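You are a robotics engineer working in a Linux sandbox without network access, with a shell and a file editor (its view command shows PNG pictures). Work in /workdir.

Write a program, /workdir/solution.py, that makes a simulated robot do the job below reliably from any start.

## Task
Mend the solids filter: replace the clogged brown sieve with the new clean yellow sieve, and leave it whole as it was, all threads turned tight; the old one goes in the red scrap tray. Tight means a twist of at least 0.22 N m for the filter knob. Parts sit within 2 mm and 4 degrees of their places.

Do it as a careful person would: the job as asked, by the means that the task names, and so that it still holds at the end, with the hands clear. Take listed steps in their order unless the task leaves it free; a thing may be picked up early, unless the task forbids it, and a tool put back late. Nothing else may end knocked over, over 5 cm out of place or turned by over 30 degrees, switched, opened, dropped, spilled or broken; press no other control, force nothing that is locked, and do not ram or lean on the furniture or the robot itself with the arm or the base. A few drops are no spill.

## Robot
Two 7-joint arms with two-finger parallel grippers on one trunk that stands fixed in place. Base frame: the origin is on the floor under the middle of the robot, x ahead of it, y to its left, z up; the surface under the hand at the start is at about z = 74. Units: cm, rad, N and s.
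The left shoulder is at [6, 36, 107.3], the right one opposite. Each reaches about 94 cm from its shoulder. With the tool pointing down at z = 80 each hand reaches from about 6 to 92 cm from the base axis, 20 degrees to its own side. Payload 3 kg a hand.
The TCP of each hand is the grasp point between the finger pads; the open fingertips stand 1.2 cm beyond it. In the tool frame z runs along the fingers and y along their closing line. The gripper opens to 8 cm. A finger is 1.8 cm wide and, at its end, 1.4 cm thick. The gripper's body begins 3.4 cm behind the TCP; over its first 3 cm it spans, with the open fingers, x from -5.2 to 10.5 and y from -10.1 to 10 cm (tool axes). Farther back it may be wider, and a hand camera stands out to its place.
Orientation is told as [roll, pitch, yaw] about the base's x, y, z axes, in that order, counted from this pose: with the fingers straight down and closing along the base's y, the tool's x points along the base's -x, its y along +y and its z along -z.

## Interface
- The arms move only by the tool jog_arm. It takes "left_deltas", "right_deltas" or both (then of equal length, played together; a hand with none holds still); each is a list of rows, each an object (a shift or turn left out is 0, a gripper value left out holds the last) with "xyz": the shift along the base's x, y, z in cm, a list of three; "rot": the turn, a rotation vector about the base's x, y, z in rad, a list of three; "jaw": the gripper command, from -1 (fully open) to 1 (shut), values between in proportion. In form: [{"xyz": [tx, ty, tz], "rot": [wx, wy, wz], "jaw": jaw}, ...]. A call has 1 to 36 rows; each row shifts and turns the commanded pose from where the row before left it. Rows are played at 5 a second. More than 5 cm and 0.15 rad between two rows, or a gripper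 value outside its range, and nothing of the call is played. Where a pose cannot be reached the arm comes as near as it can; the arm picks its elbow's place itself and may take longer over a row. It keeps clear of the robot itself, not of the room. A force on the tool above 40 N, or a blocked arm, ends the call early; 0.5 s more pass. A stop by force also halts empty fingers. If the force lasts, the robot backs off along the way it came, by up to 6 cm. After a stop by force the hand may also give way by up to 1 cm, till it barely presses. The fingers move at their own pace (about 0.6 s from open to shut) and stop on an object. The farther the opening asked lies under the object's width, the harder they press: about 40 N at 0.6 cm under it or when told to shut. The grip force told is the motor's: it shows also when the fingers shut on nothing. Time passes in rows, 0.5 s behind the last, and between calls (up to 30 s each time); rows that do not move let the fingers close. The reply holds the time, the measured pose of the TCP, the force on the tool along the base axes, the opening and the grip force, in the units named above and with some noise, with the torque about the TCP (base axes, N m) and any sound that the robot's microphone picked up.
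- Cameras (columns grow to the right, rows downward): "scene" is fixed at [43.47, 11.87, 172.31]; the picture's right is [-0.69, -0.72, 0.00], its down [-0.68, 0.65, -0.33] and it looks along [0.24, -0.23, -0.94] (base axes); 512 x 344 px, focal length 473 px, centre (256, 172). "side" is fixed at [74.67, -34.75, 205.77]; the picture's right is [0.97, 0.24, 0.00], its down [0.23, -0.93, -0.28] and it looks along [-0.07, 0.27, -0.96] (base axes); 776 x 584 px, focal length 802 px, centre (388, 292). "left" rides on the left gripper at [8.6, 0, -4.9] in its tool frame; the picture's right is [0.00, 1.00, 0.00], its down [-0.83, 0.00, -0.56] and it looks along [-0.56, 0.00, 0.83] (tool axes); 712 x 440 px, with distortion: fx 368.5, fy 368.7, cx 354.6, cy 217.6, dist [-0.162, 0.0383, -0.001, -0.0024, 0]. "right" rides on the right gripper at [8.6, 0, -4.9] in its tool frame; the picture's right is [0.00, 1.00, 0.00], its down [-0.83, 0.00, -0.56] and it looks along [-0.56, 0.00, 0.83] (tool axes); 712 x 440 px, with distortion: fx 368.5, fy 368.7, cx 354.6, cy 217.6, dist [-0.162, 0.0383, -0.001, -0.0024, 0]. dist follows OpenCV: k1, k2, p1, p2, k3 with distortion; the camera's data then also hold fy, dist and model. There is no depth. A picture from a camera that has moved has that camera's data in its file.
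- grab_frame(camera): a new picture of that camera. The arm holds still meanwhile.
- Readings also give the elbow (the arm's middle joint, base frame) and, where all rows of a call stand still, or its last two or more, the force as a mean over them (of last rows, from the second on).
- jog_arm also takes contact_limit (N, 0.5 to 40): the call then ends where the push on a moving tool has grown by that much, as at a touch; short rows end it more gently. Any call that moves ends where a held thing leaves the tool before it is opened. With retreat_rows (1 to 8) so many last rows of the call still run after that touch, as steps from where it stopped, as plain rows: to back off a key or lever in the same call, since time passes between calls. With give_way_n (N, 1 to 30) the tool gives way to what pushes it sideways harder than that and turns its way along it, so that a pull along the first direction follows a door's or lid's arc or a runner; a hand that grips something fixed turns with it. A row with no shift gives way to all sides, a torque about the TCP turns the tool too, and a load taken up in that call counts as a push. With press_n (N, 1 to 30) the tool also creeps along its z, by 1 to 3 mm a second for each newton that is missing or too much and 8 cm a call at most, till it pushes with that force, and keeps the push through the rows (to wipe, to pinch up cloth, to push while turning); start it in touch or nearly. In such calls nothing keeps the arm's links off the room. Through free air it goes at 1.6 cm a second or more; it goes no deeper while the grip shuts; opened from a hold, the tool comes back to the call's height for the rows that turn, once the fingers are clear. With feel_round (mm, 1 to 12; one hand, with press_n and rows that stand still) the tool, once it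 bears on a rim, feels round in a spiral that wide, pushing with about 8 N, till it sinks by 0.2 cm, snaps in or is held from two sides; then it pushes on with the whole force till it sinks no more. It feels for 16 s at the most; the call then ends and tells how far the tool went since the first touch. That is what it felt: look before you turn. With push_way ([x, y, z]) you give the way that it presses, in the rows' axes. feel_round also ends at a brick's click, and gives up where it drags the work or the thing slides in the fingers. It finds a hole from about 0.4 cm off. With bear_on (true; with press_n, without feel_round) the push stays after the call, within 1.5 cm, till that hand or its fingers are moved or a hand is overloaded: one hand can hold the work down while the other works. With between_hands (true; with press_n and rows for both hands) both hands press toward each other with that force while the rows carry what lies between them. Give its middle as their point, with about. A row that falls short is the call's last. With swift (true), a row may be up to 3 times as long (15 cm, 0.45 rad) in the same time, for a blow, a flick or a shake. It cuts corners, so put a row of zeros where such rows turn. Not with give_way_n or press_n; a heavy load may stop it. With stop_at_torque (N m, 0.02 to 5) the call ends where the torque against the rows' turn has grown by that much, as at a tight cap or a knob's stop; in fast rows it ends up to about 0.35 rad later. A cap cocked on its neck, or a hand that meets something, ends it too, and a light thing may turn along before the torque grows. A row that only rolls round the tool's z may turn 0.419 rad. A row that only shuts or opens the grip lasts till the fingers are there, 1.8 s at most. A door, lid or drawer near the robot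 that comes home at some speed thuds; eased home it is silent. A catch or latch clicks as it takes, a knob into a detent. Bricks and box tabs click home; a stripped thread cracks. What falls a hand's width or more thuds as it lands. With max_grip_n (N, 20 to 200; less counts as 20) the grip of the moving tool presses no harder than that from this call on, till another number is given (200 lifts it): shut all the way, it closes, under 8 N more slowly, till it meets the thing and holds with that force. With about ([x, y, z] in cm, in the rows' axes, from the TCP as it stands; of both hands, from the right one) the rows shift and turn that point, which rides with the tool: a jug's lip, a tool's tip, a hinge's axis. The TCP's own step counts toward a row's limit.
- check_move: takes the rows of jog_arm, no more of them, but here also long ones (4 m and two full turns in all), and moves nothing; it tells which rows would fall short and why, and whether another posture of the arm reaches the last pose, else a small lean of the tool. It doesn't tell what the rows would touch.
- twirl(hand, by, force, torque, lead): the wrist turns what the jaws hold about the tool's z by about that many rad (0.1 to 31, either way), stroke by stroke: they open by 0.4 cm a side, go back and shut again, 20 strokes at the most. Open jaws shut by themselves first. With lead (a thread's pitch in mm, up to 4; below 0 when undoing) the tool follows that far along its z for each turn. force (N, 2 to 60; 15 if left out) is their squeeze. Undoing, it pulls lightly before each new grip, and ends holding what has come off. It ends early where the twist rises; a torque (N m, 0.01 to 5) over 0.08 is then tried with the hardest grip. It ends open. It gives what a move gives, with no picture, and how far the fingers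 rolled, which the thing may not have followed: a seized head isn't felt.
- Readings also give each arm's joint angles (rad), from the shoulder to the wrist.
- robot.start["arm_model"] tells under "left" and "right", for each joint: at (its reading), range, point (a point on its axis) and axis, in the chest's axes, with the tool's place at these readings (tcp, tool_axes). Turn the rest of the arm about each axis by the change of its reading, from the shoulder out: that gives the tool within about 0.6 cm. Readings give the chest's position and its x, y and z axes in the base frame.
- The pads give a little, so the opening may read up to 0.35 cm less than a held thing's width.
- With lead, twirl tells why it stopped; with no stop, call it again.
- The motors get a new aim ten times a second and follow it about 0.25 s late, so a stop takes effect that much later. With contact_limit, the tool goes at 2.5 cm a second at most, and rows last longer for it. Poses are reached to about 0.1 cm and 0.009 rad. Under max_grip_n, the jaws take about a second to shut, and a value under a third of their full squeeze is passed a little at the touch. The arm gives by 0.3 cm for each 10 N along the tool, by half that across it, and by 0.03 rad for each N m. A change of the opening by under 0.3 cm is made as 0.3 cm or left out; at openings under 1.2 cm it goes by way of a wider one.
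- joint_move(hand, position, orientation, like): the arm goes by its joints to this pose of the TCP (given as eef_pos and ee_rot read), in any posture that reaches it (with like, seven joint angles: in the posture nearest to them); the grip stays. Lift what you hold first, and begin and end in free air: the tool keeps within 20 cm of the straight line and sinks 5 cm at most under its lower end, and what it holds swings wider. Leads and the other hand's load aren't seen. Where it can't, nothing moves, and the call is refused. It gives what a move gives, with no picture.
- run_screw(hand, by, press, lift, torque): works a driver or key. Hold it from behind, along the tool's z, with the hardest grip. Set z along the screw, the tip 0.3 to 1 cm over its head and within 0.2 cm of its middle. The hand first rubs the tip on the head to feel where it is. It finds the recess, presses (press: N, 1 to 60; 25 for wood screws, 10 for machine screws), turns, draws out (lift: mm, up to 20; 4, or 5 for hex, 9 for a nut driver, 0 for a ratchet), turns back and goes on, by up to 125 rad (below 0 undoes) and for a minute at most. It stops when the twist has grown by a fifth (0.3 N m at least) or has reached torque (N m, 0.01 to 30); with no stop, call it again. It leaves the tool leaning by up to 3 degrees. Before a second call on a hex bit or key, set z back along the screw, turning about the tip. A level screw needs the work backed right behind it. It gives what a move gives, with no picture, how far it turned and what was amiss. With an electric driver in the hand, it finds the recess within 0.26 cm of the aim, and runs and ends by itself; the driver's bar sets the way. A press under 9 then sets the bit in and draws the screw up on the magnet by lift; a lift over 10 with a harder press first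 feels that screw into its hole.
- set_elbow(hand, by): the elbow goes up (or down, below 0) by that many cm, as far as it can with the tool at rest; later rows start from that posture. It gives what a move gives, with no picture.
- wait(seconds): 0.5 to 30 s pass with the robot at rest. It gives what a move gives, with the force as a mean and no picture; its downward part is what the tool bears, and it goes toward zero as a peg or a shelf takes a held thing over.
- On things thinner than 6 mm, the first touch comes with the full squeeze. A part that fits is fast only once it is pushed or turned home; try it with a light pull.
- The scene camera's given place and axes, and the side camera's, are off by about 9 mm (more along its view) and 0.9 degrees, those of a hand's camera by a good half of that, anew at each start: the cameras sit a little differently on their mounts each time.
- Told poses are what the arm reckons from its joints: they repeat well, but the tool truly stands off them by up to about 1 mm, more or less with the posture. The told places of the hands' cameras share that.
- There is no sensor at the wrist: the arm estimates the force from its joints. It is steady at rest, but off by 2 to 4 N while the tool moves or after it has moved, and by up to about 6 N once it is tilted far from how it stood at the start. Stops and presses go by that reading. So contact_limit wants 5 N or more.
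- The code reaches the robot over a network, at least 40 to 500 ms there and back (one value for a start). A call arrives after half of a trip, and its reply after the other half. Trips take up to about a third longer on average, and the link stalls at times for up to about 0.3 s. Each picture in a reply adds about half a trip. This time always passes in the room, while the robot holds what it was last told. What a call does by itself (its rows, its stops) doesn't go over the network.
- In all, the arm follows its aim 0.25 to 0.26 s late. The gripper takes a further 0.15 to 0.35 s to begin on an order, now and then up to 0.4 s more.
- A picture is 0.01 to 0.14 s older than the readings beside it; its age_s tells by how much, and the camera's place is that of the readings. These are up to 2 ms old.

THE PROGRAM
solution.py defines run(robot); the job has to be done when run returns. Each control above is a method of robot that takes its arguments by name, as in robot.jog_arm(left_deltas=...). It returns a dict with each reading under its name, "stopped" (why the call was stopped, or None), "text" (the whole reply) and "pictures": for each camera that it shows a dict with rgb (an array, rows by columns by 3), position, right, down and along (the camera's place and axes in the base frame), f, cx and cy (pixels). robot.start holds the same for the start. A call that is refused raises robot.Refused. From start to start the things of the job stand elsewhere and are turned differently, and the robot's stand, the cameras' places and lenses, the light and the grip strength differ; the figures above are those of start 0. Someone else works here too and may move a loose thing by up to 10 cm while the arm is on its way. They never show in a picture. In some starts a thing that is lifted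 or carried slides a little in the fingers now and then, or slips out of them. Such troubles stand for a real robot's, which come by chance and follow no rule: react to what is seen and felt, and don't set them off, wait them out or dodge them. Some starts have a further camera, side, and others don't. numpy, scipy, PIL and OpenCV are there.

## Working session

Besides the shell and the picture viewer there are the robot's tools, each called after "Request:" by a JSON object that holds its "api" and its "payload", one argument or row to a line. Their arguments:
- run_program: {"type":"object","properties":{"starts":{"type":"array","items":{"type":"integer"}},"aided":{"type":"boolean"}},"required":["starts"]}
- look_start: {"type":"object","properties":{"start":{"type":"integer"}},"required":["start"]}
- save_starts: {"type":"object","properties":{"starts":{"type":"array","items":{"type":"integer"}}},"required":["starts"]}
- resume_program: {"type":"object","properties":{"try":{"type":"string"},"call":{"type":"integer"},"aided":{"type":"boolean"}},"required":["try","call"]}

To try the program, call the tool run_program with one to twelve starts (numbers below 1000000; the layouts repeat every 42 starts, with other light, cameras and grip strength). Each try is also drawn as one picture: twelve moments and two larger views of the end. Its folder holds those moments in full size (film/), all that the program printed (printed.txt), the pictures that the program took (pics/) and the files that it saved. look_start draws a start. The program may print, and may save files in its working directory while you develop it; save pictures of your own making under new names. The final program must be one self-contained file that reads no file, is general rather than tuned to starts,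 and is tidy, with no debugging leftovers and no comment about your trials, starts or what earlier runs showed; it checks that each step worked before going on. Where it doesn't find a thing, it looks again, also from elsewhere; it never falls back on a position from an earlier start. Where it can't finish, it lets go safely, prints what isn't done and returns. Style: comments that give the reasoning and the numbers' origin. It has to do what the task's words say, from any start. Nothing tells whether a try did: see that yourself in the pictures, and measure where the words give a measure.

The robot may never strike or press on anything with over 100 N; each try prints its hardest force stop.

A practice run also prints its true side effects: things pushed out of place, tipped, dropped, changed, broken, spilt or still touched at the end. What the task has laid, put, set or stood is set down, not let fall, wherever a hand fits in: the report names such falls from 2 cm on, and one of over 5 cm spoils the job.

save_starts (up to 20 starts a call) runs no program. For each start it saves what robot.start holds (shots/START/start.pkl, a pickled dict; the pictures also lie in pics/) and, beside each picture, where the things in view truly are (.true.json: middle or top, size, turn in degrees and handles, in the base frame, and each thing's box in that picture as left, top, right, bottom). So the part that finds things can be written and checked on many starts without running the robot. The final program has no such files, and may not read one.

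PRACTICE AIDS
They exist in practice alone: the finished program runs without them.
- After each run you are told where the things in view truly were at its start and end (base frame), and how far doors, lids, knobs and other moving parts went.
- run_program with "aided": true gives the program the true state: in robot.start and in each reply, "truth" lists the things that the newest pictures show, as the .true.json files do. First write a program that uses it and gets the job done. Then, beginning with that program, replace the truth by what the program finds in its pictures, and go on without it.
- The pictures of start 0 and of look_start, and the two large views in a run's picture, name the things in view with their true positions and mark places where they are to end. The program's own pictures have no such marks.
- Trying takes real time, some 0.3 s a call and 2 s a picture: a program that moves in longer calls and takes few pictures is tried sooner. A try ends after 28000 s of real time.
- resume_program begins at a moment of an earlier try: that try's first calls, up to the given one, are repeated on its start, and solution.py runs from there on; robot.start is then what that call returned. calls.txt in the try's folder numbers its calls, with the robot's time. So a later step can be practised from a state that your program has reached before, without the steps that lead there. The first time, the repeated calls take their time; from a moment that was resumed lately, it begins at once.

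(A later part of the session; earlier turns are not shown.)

View /workdir/runs/040_start1050/film.png

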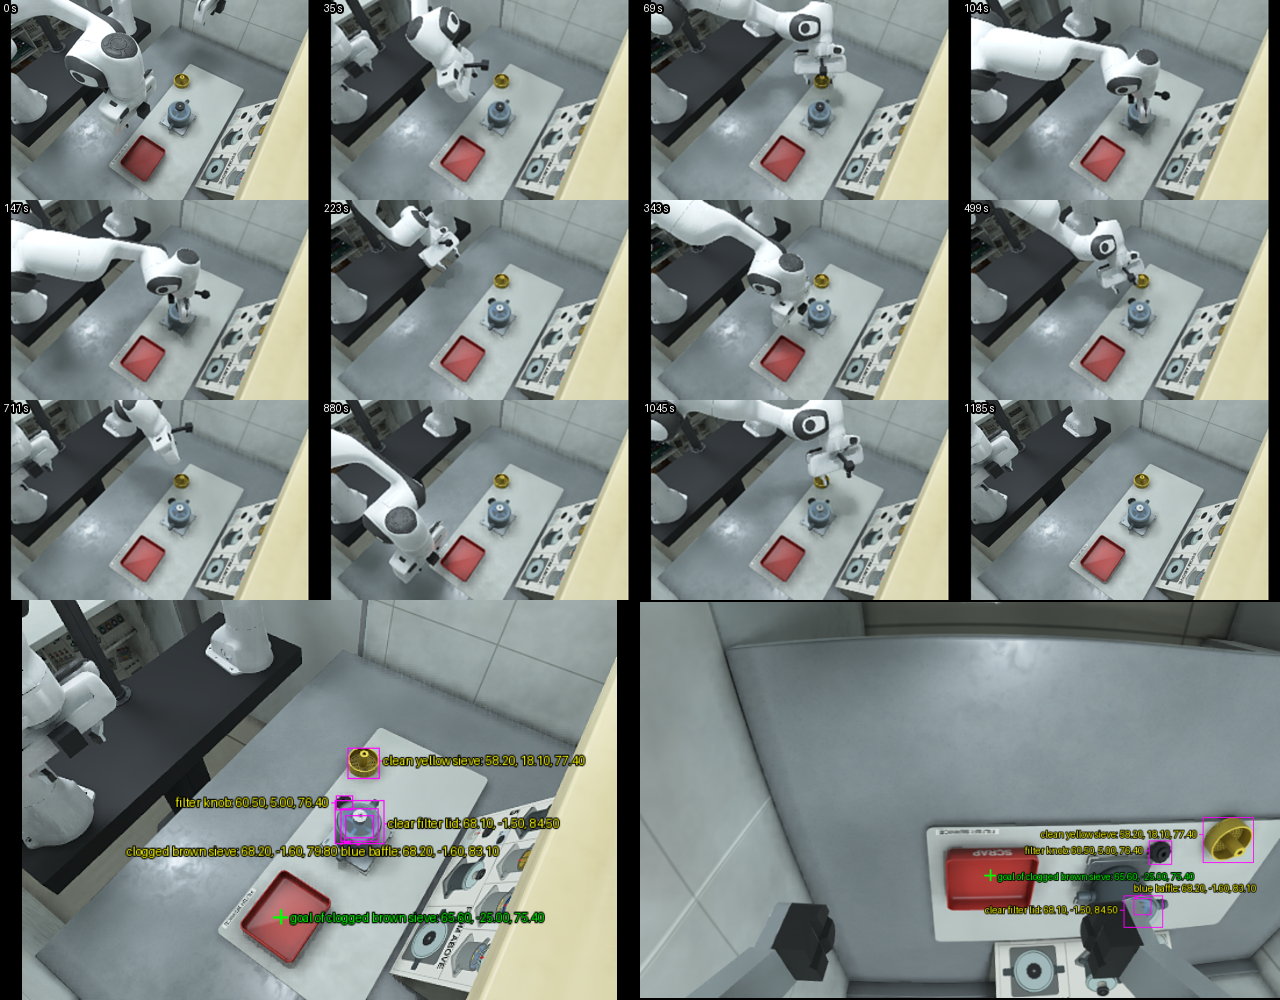

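```bash
cd /workdir && cat src/a_vision.py | head -330
```

```text
"""Change the sieve of the solids filter.

The filter is a stack on a threaded rod: sieve, baffle, lid, knob. It is taken
apart from the top, the brown sieve is set into the scrap tray, the yellow one
goes onto the rod, and the stack is built up again and screwed tight.

Everything is found in the hand cameras' pictures by fitting the edges of the
parts. Each step is checked by sight or feel. A part that is moved or slips out
of the fingers is looked for and picked up again, whichever way up it lies.

Lengths are in cm, angles in rad, forces in N.
"""
import copy
import math
from collections import namedtuple

import cv2
import numpy as np
from scipy.spatial import KDTree
from scipy.spatial.transform import Rotation

UP = np.array([0.0, 0.0, 1.0])


class Setback(Exception):
    """A step did not go as it should."""


class DeadEnd(Setback):
    """A setback that trying again will hardly mend."""


# --------------------------------------------------------------------- poses

def turn(vector):
    return Rotation.from_rotvec(vector).as_matrix()


def turn_vector(matrix):
    return Rotation.from_matrix(matrix).as_rotvec()


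def wrap(angle, period=2 * math.pi):
    return (angle + period / 2) % period - period / 2


def apart(a, b):
    """Distance as seen from above."""
    return math.hypot(a[0] - b[0], a[1] - b[1])


class Pose:
    """A place p and the axes R of a thing; called, it carries points along."""

    def __init__(self, p, R=np.eye(3)):
        self.p, self.R = np.array(p, float), R

    def __call__(self, points):
        return points @ self.R.T + self.p

    def __matmul__(self, other):
        return Pose(self(other.p), self.R @ other.R)

    def inverse(self):
        return Pose(-self.p @ self.R, self.R.T)

    def nudged(self, step):
        return Pose(self.p + step[:3], turn(step[3:]) @ self.R)

    @property
    def yaw(self):
        return math.atan2(self.R[1, 0] - self.R[0, 1], self.R[0, 0] + self.R[1, 1])

    @property
    def tilt(self):
        return math.acos(np.clip(self.R[2, 2], -1, 1))


def upright(p, yaw=0.0):
    return Pose(p, turn(yaw * UP))


# -------------------------------------------------------------------- shapes
# An edge has a hue: the mix of red, green and blue that is stronger on its
# inner side than on its outer one. Bare metal mirrors its surroundings, so its
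# edges may go either way.

LIGHT = np.array([1.0, 1.0, 1.0]) / 3
DARK = -LIGHT
YELLOW = np.array([0.5, 0.5, -1.0])
BROWN = np.array([0.0, 1.0, -1.0])
BLUE = np.array([-1.0, 0.0, 1.0])
CYAN = np.array([0.0, 0.5, 0.5])
RED = np.array([1.0, -0.5, -0.5])
EITHER = np.zeros(3)

# Some edges only stand out on the side that faces the camera, or away from it.
# That is said for a view from above; from below the sides change places.
NEAR, FAR, ALL = 1, -1, 0


def ring(radius, z, hue, side=ALL, lobes=0, depth=0.0):
    """Points, tangents, outward normals, hues and sides of a level circle."""
    count = 96 if lobes else int(np.clip(24 * radius, 18, 72))
    angle = np.arange(count) * 2 * math.pi / count
    out = np.stack([np.cos(angle), np.sin(angle), np.zeros(count)], 1)
    r = (radius + depth * np.cos(lobes * angle))[:, None]
    along = np.cross(UP, out) - out * (depth * lobes * np.sin(lobes * angle))[:, None] / r
    return out * r + z * UP, along, out, np.tile(hue, (count, 1)), np.full(count, side)


def bar(start, end, out, hue, side=ALL, count=8):
    """The same for a straight edge."""
    along = np.subtract(end, start) / math.dist(start, end)
    rows = [np.tile(np.asarray(v, float), (count, 1)) for v in (along, out, hue)]
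    return np.linspace(start, end, count), *rows, np.full(count, side)


def copies(edge, *matrices):
    """A straight edge, turned or mirrored by each of the matrices."""
    return [(*(v @ m.T for v in edge[:3]), *edge[3:]) for m in matrices]


class Shape:
    """The edges of a thing, with its foot at the origin.

    solids are tubes (inner radius, outer radius, bottom, top) that hide what
    lies behind them; period is the turn after which it looks the same again.
    """

    def __init__(self, name, edges, solids=(), period=0.0):
        self.name, self.solids, self.period = name, solids, period
        self.at, self.along, self.out, self.hue, self.side = map(np.concatenate, zip(*edges))

    def seen_from(self, eye):
        """Which edge points show from a place given in the shape's own axes."""
        sight = eye - self.at
        shown = self.side * np.sum(sight * self.out, 1) * sight[:, 2] >= 0
        sight /= np.linalg.norm(sight, axis=1, keepdims=True)
        ray = self.at[:, None] + sight[:, None] * np.arange(0.15, 12, 0.1)[:, None]
        r, z = np.hypot(ray[..., 0], ray[..., 1]), ray[..., 2]
        for inner, outer, bottom, top in self.solids:
            shown &= ~((r > inner) & (r < outer) & (z > bottom) & (z < top)).any(1)
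        return shown


# The sizes below were measured on the parts, in close views from several sides.
ROD_TOP = 12.5  # above the filter's foot
QUARTERS = [turn(k * math.pi / 2 * UP) for k in range(4)]
BOWL_SOLIDS = [(4.4, 4.8, 0, 8.35), (0, 0.5, 0, ROD_TOP)]
BOWL_RIM = ring(5.02, 8.38, DARK, FAR)
THROUGH_LID = [BOWL_RIM, ring(5.16, 8.5, LIGHT, NEAR), ring(3.08, 7.5, -BLUE),
               ring(1.48, 9.77, -BLUE, NEAR)]
BOSS_SOLID = (0, 1.45, 9.8, 11.17)


def knob_outline(foot):
    return [ring(1.93, foot + 1.6, DARK, FAR, 12, 0.048),
            ring(1.93, foot + 0.59, DARK, NEAR, 12, 0.048)]


def spoke_edges(side):
    y = 0.4 * side
    return copies(bar((1.5, y, 0.26), (2.8, y, 0.26), (0, side, 0), BLUE), *QUARTERS)


def sieve(name, hue, outside):
    return Shape(name,
                 [ring(3.99, 2.62, outside), ring(3.67, 2.62, DARK), ring(1.09, 4.8, hue),
                  ring(0.43, 4.8, -hue), ring(3.98, 0.14, outside, NEAR)],
                 [(3.72, 3.96, 0, 2.58), (0.5, 1.06, 0, 4.77)])


# The open bowl shows its rim with the black sealing ring in it.
OPEN_BOWL = Shape('open bowl',
                  [BOWL_RIM, ring(4.8, 8.53, DARK, NEAR), ring(4.55, 8.53, LIGHT),
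                   ring(4.28, 8.38, DARK)], BOWL_SOLIDS)
LIDDED_BOWL = Shape('bowl with its lid', THROUGH_LID + [ring(1.48, 11.2, EITHER)],
                    BOWL_SOLIDS + [BOSS_SOLID])
WHOLE_FILTER = Shape('filter', THROUGH_LID + knob_outline(11.19),
                     BOWL_SOLIDS + [BOSS_SOLID, (0, 1.85, 11.85, 12.76)], math.pi / 6)
CLOSED_BOWL = Shape('filter with its knob anywhere on the rod', THROUGH_LID,
                    BOWL_SOLIDS + [BOSS_SOLID, (0, 2.0, 11.2, 14.0)])
KNOB_SHAPE = Shape('knob', knob_outline(0) + [ring(0.41, 1.6, DARK)],
                   [(0.5, 1.7, 0.62, 1.57)], math.pi / 6)
LID_EDGES = [ring(5.16, 0.67, CYAN, NEAR), ring(1.475, 3.3, EITHER),
             ring(1.475, 1.85, EITHER, NEAR), ring(0.44, 3.3, DARK)]
LID_SHAPE = Shape('lid', LID_EDGES + [ring(5.16, 1.5, CYAN, FAR)], [(0.5, 1.45, 1.88, 3.27)])
BAFFLE_SHAPE = Shape('baffle',
                     [ring(4.08, 0.29, BLUE, FAR), ring(4.08, 0.22, BLUE, NEAR),
                      ring(3.08, 0.26, -BLUE), ring(1.18, 1.8, CYAN), ring(0.435, 1.8, -CYAN)]
                     + spoke_edges(1) + spoke_edges(-1),
                     [(0.5, 1.15, 0, 1.77)], math.pi / 2)
NEW_SIEVE_SHAPE = sieve('yellow sieve', YELLOW, YELLOW)
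OLD_SIEVE_SHAPE = sieve('brown sieve', LIGHT, EITHER)


def drum(radius, bottom, top, hue):
    return [ring(radius, top, hue, FAR), ring(radius, bottom, hue, NEAR)]


def fallen_sieve(name, hue):
    return Shape(name,
                 drum(3.98, 0.05, 2.62, hue) + [ring(3.67, 2.62, DARK), ring(1.09, 4.8, EITHER),
                                                ring(0.43, 4.8, DARK), ring(0.47, 0, DARK)],
                 [(3.72, 3.93, 0.1, 2.58), (0.5, 1.06, 0.1, 4.77), (0, 3.93, 0.06, 0.3)])


# A part that has fallen may show any side. These shapes leave out lobes and spokes.
FALLEN_KNOB = Shape('knob',
                    drum(1.93, 0.59, 1.6, DARK)
                    + [ring(1.2, 0, EITHER), ring(0.41, 1.6, DARK), ring(0.43, 0, DARK)],
                    [(0, 1.85, 0.62, 1.57), (0, 1.15, 0.03, 0.62)])
FALLEN_LID = Shape('lid',
                   drum(5.16, 0.62, 1.5, CYAN) + [ring(4.55, 1.65, CYAN), ring(3.78, 0.05, -CYAN)]
                   + [ring(1.475, z, EITHER) for z in (1.8, 3.3)]
                   + [ring(0.44, z, DARK) for z in (1.8, 3.3)],
                   [(0, 1.45, 1.83, 3.27)])
FALLEN_BAFFLE = Shape('baffle',
                      drum(4.08, 0.05, 0.29, BLUE)
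                      + [ring(3.08, 0.15, -BLUE), ring(1.18, 1.8, CYAN),
                         ring(0.435, 1.8, -CYAN), ring(0.435, 0, -CYAN)],
                      [(0, 1.15, 0.03, 1.77)])
FALLEN_NEW_SIEVE = fallen_sieve('yellow sieve', YELLOW)
FALLEN_OLD_SIEVE = fallen_sieve('brown sieve', BROWN)

TRAY = Shape('scrap tray',
             [edge for z, side in ((2.9, FAR), (0.3, NEAR)) for edge in
              copies(bar((6.5, -6, z), (6.5, 6, z), (1, 0, 0), RED, side, 20), *QUARTERS[::2])
              + copies(bar((-5, 7.5, z), (5, 7.5, z), (0, 1, 0), RED, side, 20), *QUARTERS[::2])],
             period=math.pi)

BOTH_FINGERS = np.eye(3), np.diag([1.0, -1.0, 1.0])


def pads(opening):
    """The outline of the dark finger pads that faces the camera, in tool axes."""
    y = opening / 2
    edges = [bar((0.85, y + 0.3, 0.958), (0.85, y + 0.85, 0.958), (0, 0, 1), DARK),
             bar((0.87, y + 0.945, 0.9), (0.9, y + 0.941, -0.3), (0, 1, 0), DARK),
             bar((0.6, y + 0.818, -0.6), (-0.6, y + 0.818, -0.6), (0, 1, 0), DARK),
             bar((-0.9, y + 0.3, -0.557), (-0.9, y + 0.8, -0.557), (-1, 0, 0), DARK)]
    return Shape('pads', [one for edge in edges for one in copies(edge, *BOTH_FINGERS)])


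def finger_blocks(opening):
    """Corners of blocks that enclose the fingers: pad, shank and root."""
    outlines = [[(-0.1, 1.3), (1.5, 1.3), (1.5, -0.75), (-0.1, -0.75)],
                [(0.7, -0.3), (1.5, -0.3), (2.8, -2.4), (1.2, -2.4)],
                [(0.0, -2.4), (2.8, -2.4), (2.8, -3.4), (0.0, -3.4)]]
    return [np.array([(x, opening / 2 + y, z) for x in (-1.05, 1.05) for y, z in outline]) @ mirror
            for outline in outlines for mirror in BOTH_FINGERS]


# -------------------------------------------------------------------- seeing

class View:
    """A hand camera's picture, with where the tool was when it was taken."""

    def __init__(self, picture, tool, opening, mount):
        self.lens = picture
        self.rgb = cv2.GaussianBlur(np.asarray(picture['rgb'], np.float32), (0, 0), 0.8)
        self.tool, self.opening, self.mount = tool, opening, mount
        self.blocks = [tool(block) for block in finger_blocks(opening)]

    @property
    def camera(self):
        return self.tool @ self.mount

    def project(self, points, mount=None):
        camera = self.tool @ (mount or self.mount)
        local = (points - camera.p) @ camera.R
        depth = np.maximum(local[..., 2], 0.1)
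        x, y = local[..., 0] / depth, local[..., 1] / depth
        k1, k2, p1, p2, k3 = self.lens['dist']
        r2 = x * x + y * y
        radial = 1 + r2 * (k1 + r2 * (k2 + r2 * k3))
        u = x * radial + 2 * p1 * x * y + p2 * (r2 + 2 * x * x)
        v = y * radial + 2 * p2 * x * y + p1 * (r2 + 2 * y * y)
        return np.stack([self.lens['f'] * u + self.lens['cx'],
                         self.lens['fy'] * v + self.lens['cy']], -1)

    def clear_pixels(self, fingers=False):
        """Where the room is seen: off the border, the fingers and what they hold."""
        clear = np.ones(self.rgb.shape[:2], np.uint8)
        for block in [] if fingers else self.blocks:
            corners = np.clip(self.project(block), -1e4, 1e4).astype(np.int32)
            cv2.fillConvexPoly(clear, cv2.convexHull(corners), 0)
        return cv2.erode(clear, np.ones((7, 7)), borderValue=0) > 0

    def only_red(self):
        """A copy that shows nothing but the outline of the largest red patch."""
        r, g, b = np.moveaxis(self.rgb, 2, 0)
        # Brown and yellow have more green than blue; red has not.
        red = ((r - g > 12 + 2 * np.abs(g - b)) & (r > 1.25 * g)).astype(np.uint8)
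        patches = cv2.findContours(red, cv2.RETR_EXTERNAL, cv2.CHAIN_APPROX_SIMPLE)[0]
        view = copy.copy(self)
        view.rgb = np.zeros_like(self.rgb)
        if patches:
            largest = max(patches, key=cv2.contourArea)
            cv2.fillConvexPoly(view.rgb, cv2.convexHull(largest), (100, 0, 0))
        view.rgb = cv2.GaussianBlur(view.rgb, (0, 0), 1.0)
        return view

    def outline(self, points, along, out):
        """Pixels of edge points, and the outward normals there."""
        pixel = self.project(points)
        normal = (self.project(points + 0.02 * along) - pixel)[..., ::-1] * (1, -1)
        outward = np.sum((self.project(points + 0.02 * out) - pixel) * normal, -1, keepdims=True)
        length = np.linalg.norm(normal, axis=-1, keepdims=True) + 1e-9
        return pixel, normal * np.sign(outward) / length


def pick_pixels(image, pixel):
    u = np.clip(pixel[..., 0] + 0.5, 0, image.shape[1] - 1).astype(int)
    v = np.clip(pixel[..., 1] + 0.5, 0, image.shape[0] - 1).astype(int)
    return image[v, u]


def grid(centre, radius, step):
    """Level places within a radius of the centre."""
    line = np.arange(-radius, radius + step / 2, step)
    offsets = np.array([(x, y, 0) for x in line for y in line])
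    return offsets[np.linalg.norm(offsets, axis=1) <= radius] + centre


def column(centre, radius, step, heights):
    """Such places at each of the heights above the centre."""
    return np.concatenate([grid(centre + z * UP, radius, step) for z in heights])
```

```bash
cd /workdir && sed -n '331,700p' src/a_vision.py
```

```text
def scan(view, shape, places, turns, step, middle=None):
    """Score from -1 to 1 of the shape in each turn (rows) and place (columns).

    An edge point counts where the picture changes across it in the right hue
    and direction. Faint and strong edges count alike from about 8 grey levels
    on, so that a strong foreign edge cannot outweigh a whole faint outline.
    With a middle, the places are that point's, and the turns may show any side.
    """
    eye = view.camera.p
    pixels_per_step = step * view.lens['f'] / np.linalg.norm(places.mean(0) - eye)
    blur = max(1.0, 0.45 * pixels_per_step)
    smooth = cv2.GaussianBlur(view.rgb, (0, 0), blur)
    slope = np.stack(np.gradient(smooth, axis=(1, 0)), 2) * 2.5 * blur
    clear = view.clear_pixels(shape.name == 'pads')
    scores = []
    for R in turns:
        some, origin, side = np.arange(0, len(shape.at), 1 + len(shape.at) // 130), 0, shape.side
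        if middle is not None:
            some = np.flatnonzero(shape.seen_from(middle + (eye - places.mean(0)) @ R))
            some, origin, side = some[::1 + len(some) // 70], middle, 0 * side
        at, along, out = (v[some] @ R.T for v in (shape.at - origin, shape.along, shape.out))
        either = ~shape.hue[some].any(1)
        hue = np.where(either[:, None], LIGHT, shape.hue[some])
        for chunk in np.array_split(places, 1 + len(places) // 500):
            points = chunk[:, None] + at
            facing = side[some] * np.sum((eye - points) * out, -1) >= 0
            pixel, normal = view.outline(points, along, out)
            change = np.einsum('mnac,nc->mna', pick_pixels(slope, pixel), hue)
            agree = -np.sum(change * normal, -1) / np.sqrt(np.sum(change ** 2, -1) + 16)
            agree = np.where(either, np.abs(agree), agree) ** 3
            seen = facing & pick_pixels(clear, pixel)
            scores.append((agree * seen).sum(1) / np.maximum(seen.sum(1), 0.6 * facing.sum(1)))
    return np.concatenate(scores).reshape(len(turns), -1)


Match = namedtuple('Match', 'points pixel normal weight')


def match_edges(view, shape, pose, reach):
    """For each edge point that shows, the picture's best edge within reach pixels."""
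    points = pose(shape.at)
    pixel, normal = view.outline(points, shape.along @ pose.R.T, shape.out @ pose.R.T)
    shown = shape.seen_from(pose.inverse()(view.camera.p))
    shown &= pick_pixels(view.clear_pixels(shape.name == 'pads'), pixel)
    points, pixel, normal, hue = points[shown], pixel[shown], normal[shown], shape.hue[shown]
    if not shown.any():
        return Match(points, pixel, normal, np.zeros(0))

    # Colour profiles across the edge in half pixels, each five pixels broad.
    steps = np.arange(-reach - 1, reach + 1.1, 0.5)
    profile = 0
    for aside in range(-2, 3):
        middle = pixel + aside * normal[:, ::-1] * (1, -1)
        where = (middle[:, None] + steps[:, None] * normal[:, None]).astype(np.float32)
        profile = profile + cv2.remap(view.rgb, where, None, cv2.INTER_LINEAR,
                                      borderMode=cv2.BORDER_REPLICATE) / 5
    jump, steps = profile[:, :-4] - profile[:, 4:], steps[2:-2]
    strength = np.where(hue.any(1)[:, None], np.einsum('nsc,nc->ns', jump, hue),
                        np.linalg.norm(jump, axis=2) / math.sqrt(3))

    # The peak, preferring near ones, refined by a parabola through three samples.
    peak = np.argmax(strength * np.exp(-0.25 * (steps / reach) ** 2), 1)
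    inner = np.clip(peak, 1, len(steps) - 2)
    before, top, after = (strength[np.arange(len(peak)), inner + k] for k in (-1, 0, 1))
    bend = np.minimum(before - 2 * top + after, -1e-6)
    offset = steps[inner] + 0.5 * np.clip((before - after) / (2 * bend), -1, 1)
    # Grain makes steps of up to 3 grey levels; from 13 on an edge is beyond doubt.
    weight = np.where(peak == inner, np.clip((top - 3) / 10, 0, 1), 0)
    return Match(points, pixel + offset[:, None] * normal, normal, weight)


Fit = namedtuple('Fit', 'pose support')


def fit(views, shape, pose, spread, reaches=(6, 4, 3, 2, 2), mount_spread=None):
    """Move the shape onto the edges in the views (robust least squares).

    spread is how far each of the three shifts and three turns may be off
    beforehand. With mount_spread, the camera's seat on the hand is fitted
    along, held also by the finger pads, and is left in the views. The support
    is the share of edge points that end within a pixel of a real edge.
    """
    mount = views[0].mount
    spread = np.concatenate([spread, np.zeros(6) if mount_spread is None else mount_spread])
    free = np.flatnonzero(spread)
    state = np.zeros(12)
    for reach in reaches:
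        now = pose.nudged(state[:6])
        terms = [(view, match_edges(view, shape, now, reach), True) for view in views]
        if mount_spread is not None:
            terms += [(view, match_edges(view, pads(view.opening), view.tool, reach), False)
                      for view in views]
        weight = np.concatenate([found.weight for _, found, _ in terms])

        def misses(x):
            shift, seat = pose.nudged(x[:6]) @ now.inverse(), mount.nudged(x[6:])
            return np.concatenate([
                np.sum((view.project(shift(found.points) if moves else found.points, seat)
                        - found.pixel) * found.normal, 1) for view, found, moves in terms])

        for _ in range(3):
            miss = misses(state)
            slope = np.stack([misses(state + 1e-4 * np.eye(12)[k]) - miss for k in free], 1) / 1e-4
            weighted = slope.T * weight ** 2 / (1 + (4 * miss / reach) ** 2)
            prior = spread[free] ** -2.0
            state[free] -= np.linalg.solve(weighted @ slope + np.diag(prior),
                                           weighted @ miss + prior * state[free])
        if mount_spread is not None:
            for view in views:
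                view.mount = mount.nudged(state[6:])
    good = (np.abs(misses(state)) < 1) & (weight > 0.1)
    return Fit(pose.nudged(state[:6]), good.sum() / max(len(good), 0.25 * len(shape.at)))


def search(view, shape, centre, radius, slack=0.15):
    """The best fit of the shape standing upright within a radius of the centre.

    slack is how far the height of its foot may differ from the centre's.
    """
    step = 0.5 if shape is TRAY else 0.3 if radius > 15 else 0.2
    places = grid(centre, radius, step)
    if radius > 5:  # a wide search leaves out what is not in sight or, for the tray, not red
        pixel = view.project(places)
        likely = pick_pixels(view.rgb @ RED > 20 if shape is TRAY else view.clear_pixels(), pixel)
        places = places[likely] if likely.any() else places[:1]
    yaws = np.arange(0, shape.period or 1, min(shape.period / 6, 0.1) or 1)
    turns = [turn(yaw * UP) for yaw in yaws]
    # Only the tray's outline changes much with its turn.
    scores = scan(view, shape, places, turns if shape is TRAY else turns[:1], step).max(0)
    spread = 1, 1, slack, 0, 0, 0.2 * bool(shape.period)
    best = Fit(Pose(centre), 0.0)
    for _ in range(3):
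        place = places[np.argmax(scores)]
        scores[np.linalg.norm(places - place, axis=1) < 1.0] = -1
        yaw = yaws[np.argmax(scan(view, shape, place[None], turns, step))]
        found = fit([view], shape, upright(place, yaw), spread)
        best = max(best, found, key=lambda f: f.support)
    return best


def search_fallen(views, shape, middles, step):
    """The best fit of the shape in any attitude, with its middle near one of the places."""
    # 140 directions for its axis, 0.3 rad apart: each a golden angle on from the last.
    tilts = np.arccos(np.linspace(1, -1, 140))
    turns = [turn(2.4 * k * UP) @ turn((0, tilt, 0)) for k, tilt in enumerate(tilts)]
    middle = UP * shape.at[:, 2].max() / 2
    scores = sum(scan(view, shape, middles, turns, step, middle) for view in views)
    axes = np.array(turns)[..., 2]
    best = Fit(Pose(middles[0]), 0.0)
    for _ in range(8):
        k, at = np.unravel_index(np.argmax(scores), scores.shape)
        near = np.linalg.norm(middles - middles[at], axis=1) < 1.2
        scores[np.ix_(axes @ axes[k] > 0.8, near)] = -np.inf  # the next try is a different one
        start = Pose(middles[at] - turns[k] @ middle, turns[k])
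        found = fit(views, shape, start, (1, 1, 1, 0.2, 0.2, 0.2), (9, 6, 4, 3, 2, 2))
        best = max(best, found, key=lambda f: f.support)
    return best


def mount_by_pads(view):
    """The camera's seat, shifted to where the finger pads look as they do in the view."""
    shifts = column(np.zeros(3), 1.8, 0.12, np.arange(-2.2, 2.3, 0.14))
    scores = scan(view, pads(view.opening), view.tool(-shifts), [view.tool.R], 0.12)
    return Pose(view.mount.p + shifts[np.argmax(scores)], view.mount.R)


def is_bare(view, centre, radius):
    """Whether a patch of the table is in sight and free of edges."""
    pixel = view.project(grid(centre, radius, 0.08))
    seen = pick_pixels(view.clear_pixels(), pixel)
    smooth = cv2.GaussianBlur(view.rgb, (0, 0), 1.2)
    slope = np.hypot(*np.gradient(smooth, axis=(0, 1))).max(2)
    return seen.mean() > 0.5 and np.mean(pick_pixels(slope, pixel)[seen] > 3.5) < 0.01
```

```bash
cd /workdir && cat src/b_hand.py
```

```text
# --------------------------------------------------------------------- hands

FINGERS_DOWN = np.diag([-1.0, 1.0, -1.0])
OPEN = 8.0
SQUEEZE = 30       # ample for these light parts, and for the knob's twist
ROW_SHIFT = 4.5    # just under the limits of a row: 5 cm, 0.15 rad, 0.419 rad in a pure roll
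ROW_TURN = 0.145
ROW_ROLL = 0.41
AT_EASE = 0.55     # with this margin in its posture, the arm follows a straight way calmly


class Load(namedtuple('Load', 'part width grasp askew')):
    """A held part. grasp: its pose in tool axes; askew: it is not held in the usual way."""

    @property
    def from_below(self):
        return self.grasp.R[2, 2] > 0.6

    @property
    def lean(self):
        """The hand's lean for setting the part down: upright, as far as the table allows."""
        if not self.askew or self.from_below:
            return self.part.lean
        return np.clip(math.atan2(self.grasp.R[0, 2], -self.grasp.R[2, 2]), -0.3, 0.65)


def attitude(heading, lean=0.0):
    """Tool axes for fingers that lean from straight down; leaning lifts the camera's side."""
    return turn(heading * UP) @ turn((0, lean, 0)) @ FINGERS_DOWN


def heading_of(R):
    return math.atan2(-R[0, 1], R[1, 1])


def swing_between(a, b):
    """The shortest turn vector that takes direction a to direction b."""
    axis = np.cross(a, b)
    return axis * math.atan2(np.linalg.norm(axis), a @ b) / (np.linalg.norm(axis) + 1e-12)


def roll_between(a, b):
    """The roll about z that is left from axes a to axes b after that swing."""
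    return Pose((0, 0, 0), (turn(swing_between(a[:, 2], b[:, 2])) @ a).T @ b).yaw


def camera_axes(picture):
    return turn(turn_vector(np.stack([picture[k] for k in ('right', 'down', 'along')], 1)))


def raised(pose, by):
    return Pose(pose.p + by * UP, pose.R)


def backed(tool, by):
    return Pose(tool.p - by * tool.R[:, 2], tool.R)


def hand_hull(opening):
    """Points about 1 cm apart through the fingers, palm, cable box and camera."""
    boxes = [((-0.9, 0.9), (opening / 2, opening / 2 + 1.4), (-1.0, 1.2)),
             ((-1.0, 1.0), (opening / 2, opening / 2 + 2.8), (-3.4, -1.0)),
             ((-2.0, 2.0), (0, 10.2), (-6.4, -3.4)),
             ((-3.5, 3.5), (0, 10.2), (-12.0, -6.4)),
             ((-5.2, 10.5), (0, 3.0), (-9.0, -3.4))]
    half = np.concatenate([
        np.stack(np.meshgrid(*(np.linspace(a, b, math.ceil(b - a) + 1) for a, b in box)), -1)
        .reshape(-1, 3) for box in boxes])
    return np.concatenate([half @ mirror for mirror in BOTH_FINGERS])


class Linkage:
    """An arm's seven joints, to foresee its posture."""

    def __init__(self, model, chest):
        self.at, self.axes, self.range = (np.array(model[key]) for key in ('at', 'axis', 'range'))
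        self.points = np.add(model['point'], chest)
        tool_axes = turn(turn_vector(np.transpose(model['tool_axes'])))
        self.tool = Pose(np.add(model['tcp'], chest), tool_axes)
        self.wrist_sense = np.sign(self.axes[6] @ self.tool.R[:, 2])

    def posture(self, goal):
        """The joint angles for a tool pose with the elbow up (third joint at 0), or None."""
        angles, middle = self.at.copy(), self.range[6].mean()
        angles[6] += self.wrist_sense * roll_between(self.tool.R, goal.R)
        for _ in range(40):  # damped Newton steps; 30 cm weigh as much as 1 rad
            link, lines = Pose((0, 0, 0)), []
            for point, axis, R in zip(self.points, self.axes,
                                      turn(self.axes * (angles - self.at)[:, None])):
                lines.append((link(point), link.R @ axis))
                link = link @ Pose(point - R @ point, R)
            tool, (points, axes) = link @ self.tool, np.transpose(lines, (1, 0, 2))
            miss = np.r_[(goal.p - tool.p) / 30, turn_vector(goal.R @ tool.R.T), -angles[2]]
            if np.linalg.norm(miss) < 0.003:
                return np.r_[angles[:6], middle + wrap(angles[6] - middle)]
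            slope = np.c_[np.cross(axes, tool.p - points) / 30, axes, np.arange(7) == 2]
            step = np.linalg.solve(slope @ slope.T + 1e-3 * np.eye(7), slope @ miss)
            angles += step / max(1, np.abs(step).max() / 0.4)
        return None

    def ease(self, goal):
        """How far, in rad, the posture for a tool pose stays from trouble.

        With the hand in line with the forearm (sixth joint at 0), the wrist flips
        and throws the elbow out towards the side wall. The elbow is straight at 0.47.
        A joint's end is no trouble till it is reached, so it counts 0.3 rad less.
        """
        angles = self.posture(goal)
        if angles is None:
            return -1.0
        ends = np.minimum(angles - self.range[:, 0], self.range[:, 1] - angles).min()
        return min(angles[5], angles[3] - 0.47, ends + 0.3 if ends > 0 else ends)


class Hand:
    """One arm with its gripper and camera."""

    def __init__(self, robot, name):
        self.robot, self.name, self.reading = robot, name, robot.start
        self.arm = Linkage(robot.start['arm_model'][name], robot.start['chest position'])
        self.shoulder = self.arm.points[0]
        self.side = np.sign(self.shoulder[1])
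        self.rest = Pose(self.shoulder * (1, 0.85, 1) + (25, 0, 3), attitude(0))
        self.load = None
        self.calibrated = False
        self.knocks = 0  # how often the arm has run into something

        # The camera sits up to 1.5 cm off its told seat; the pads show how.
        picture = robot.start['pictures'][name]
        self.mount = self.pose.inverse() @ Pose(picture['position'], camera_axes(picture))
        self.told_axes = self.mount.R
        self.view = View(picture, self.pose, self.opening, self.mount)
        self.mount = self.view.mount = mount_by_pads(self.view)

    @property
    def pose(self):
        R = Rotation.from_euler('xyz', self.reading[self.name + '_ee_rot']).as_matrix()
        return Pose(self.reading[self.name + '_eef_pos'], R @ FINGERS_DOWN)

    @property
    def opening(self):
        return self.reading[self.name + '_grip_width']

    @property
    def borne(self):
        """The downward force on the tool."""
        return -self.reading[self.name + '_ft_force'][2]

    @property
    def roll_room(self):
        """The least and the greatest roll about the tool's z that the wrist has left."""
        angle = self.reading[self.name + '_joint angles'][6]
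        return np.sort((self.arm.range[6] - angle) * self.arm.wrist_sense)

    def facing(self, place):
        """The heading at which a lean brings the wrist towards the shoulder."""
        return math.atan2(self.shoulder[1] - place[1], self.shoulder[0] - place[0])

    def note(self, reading):
        """Keep a reply; returns why its call was stopped, if it was."""
        self.reading, text = reading, reading['text']
        self.knocks += 'leant on' in text or 'passed its limit' in text
        if self.load and (self.opening < self.load.width - 0.6 or 'left the tool' in text):
            name = self.load.part.name
            self.open(self.load.width + 0.75)  # or they would go on shutting, and grip the rod
            raise Setback(f'the {name} has slipped out of the fingers')
        return reading['stopped']

    def jog(self, rows, **options):
        for first in range(0, len(rows), 36):
            deltas = {self.name + '_deltas': rows[first:first + 36]}
            stopped = self.note(self.robot.jog_arm(**deltas, **options))
            if stopped:
                return stopped
        return None

    def rows_to(self, goal, step=ROW_SHIFT):
        """A straight way to the goal, rolling the way round that the wrist allows."""
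        start = self.pose
        swing, roll = swing_between(start.R[:, 2], goal.R[:, 2]), roll_between(start.R, goal.R)
        if abs(roll) > 0.5:
            middle = self.roll_room.mean()
            roll = middle + wrap(roll - middle)
        shift = goal.p - start.p
        count = max(1, math.ceil(np.linalg.norm(shift) / step),
                    math.ceil((np.linalg.norm(swing) + abs(roll)) / ROW_TURN))
        axes = [turn(swing * t) @ start.R @ turn(roll * t * UP)
                for t in np.linspace(0, 1, count + 1)]
        return [{'xyz': (shift / count).tolist(), 'rot': turn_vector(b @ a.T).tolist()}
                for a, b in zip(axes, axes[1:])]

    def reaches(self, goal, rise=0.0):
        """Whether the arm gets to the goal by way of a point so far above it."""
        rows = self.rows_to(raised(goal, rise), 15)[:35] + [{'xyz': [0, 0, -rise]}]
        return 'fall short' not in self.robot.check_move(**{self.name + '_deltas': rows})['text']

    def go(self, goal, step=ROW_SHIFT, opening=None):
        """A move through free air, which has to arrive."""
        for _ in range(2):
            rows = self.rows_to(goal, step)
            if opening is not None:
                rows[0]['jaw'] = 1 - 2 * opening / OPEN
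            self.arrive(self.jog(rows))
            if self.is_at(goal):
                return
        raise Setback(f'the {self.name} hand does not reach {goal.p.round(1)}')

    def swing_to(self, goal):
        """Go by the joints, ending with the elbow up; returns whether there was a way.

        On straight ways the elbow wanders, and a side wall may be only 10 cm
        from the shoulder. The tool may sink by 5 cm on the way.
        """
        angles = self.arm.posture(goal)
        if angles is None:
            return False
        orientation = Rotation.from_matrix(goal.R @ FINGERS_DOWN).as_euler('xyz')
        try:
            reply = self.robot.joint_move(hand=self.name, position=goal.p.tolist(),
                                          orientation=orientation.tolist(), like=angles.tolist())
        except self.robot.Refused:
            return False
        self.arrive(self.note(reply))
        return True

    def arrive(self, stopped):
        if stopped:
            raise Setback(f'the {self.name} hand was stopped on its way: {stopped}')

    def is_at(self, goal):
        miss = self.pose.inverse() @ goal
        return np.linalg.norm(miss.p) < 0.6 and np.linalg.norm(turn_vector(miss.R)) < 0.05

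    def line_up(self, goal, within=0.06):
        """Get onto the goal more closely than the arm's usual 0.1 cm.

        The arm ignores the smallest steps, so each correction rides on a short hop.
        """
        self.go(goal, 2.0)
        for _ in range(4):
            shift, twist = goal.p - self.pose.p, turn_vector(goal.R @ self.pose.R.T)
            if np.linalg.norm(shift[:2]) < within and np.linalg.norm(twist) < 0.01:
                return
            self.jog([{'xyz': (0.8 * shift + 0.3 * UP).tolist(), 'rot': (0.8 * twist).tolist()},
                      {'xyz': [0, 0, -0.3]}])

    def feel(self, shift, step, force):
        """A straight move that ends at a touch; returns whether it touched.

        The arm stops 0.25 s late and gives 0.03 cm per N, so each 0.1 cm of a
        step adds about 4 N to the touch.
        """
        count = max(1, math.ceil(np.linalg.norm(shift) / step))
        return bool(self.jog([{'xyz': (shift / count).tolist()}] * count, contact_limit=force))

    def feel_to(self, z, step, force):
        return self.feel((z - self.pose.p[2]) * UP, step, force)

    def press(self, force, **options):
        """Push straight down for a moment."""
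        self.jog([{}] * 5, press_n=force, push_way=[0, 0, -1], **options)

    def roll(self, angle):
        """Turn about the tool's z; positive is clockwise, seen from above."""
        count = max(1, math.ceil(abs(angle) / ROW_ROLL))
        self.jog([{'rot': (self.pose.R[:, 2] * angle / count).tolist()}] * count)

    def shut(self):
        self.jog([{'jaw': 1}], max_grip_n=SQUEEZE)

    def open(self, opening):
        self.load = None
        self.jog([{'jaw': 1 - 2 * min(opening, OPEN) / OPEN}])

    def look(self):
        """A picture once the arm has settled."""
        self.note(self.robot.wait(seconds=0.5))
        picture = self.robot.grab_frame(camera=self.name)['pictures'][self.name]
        # The camera's axes are told more finely than the tool's.
        tool = Pose(self.pose.p, camera_axes(picture) @ self.told_axes.T)
        self.view = View(picture, tool, self.opening, self.mount)
        return self.view
```

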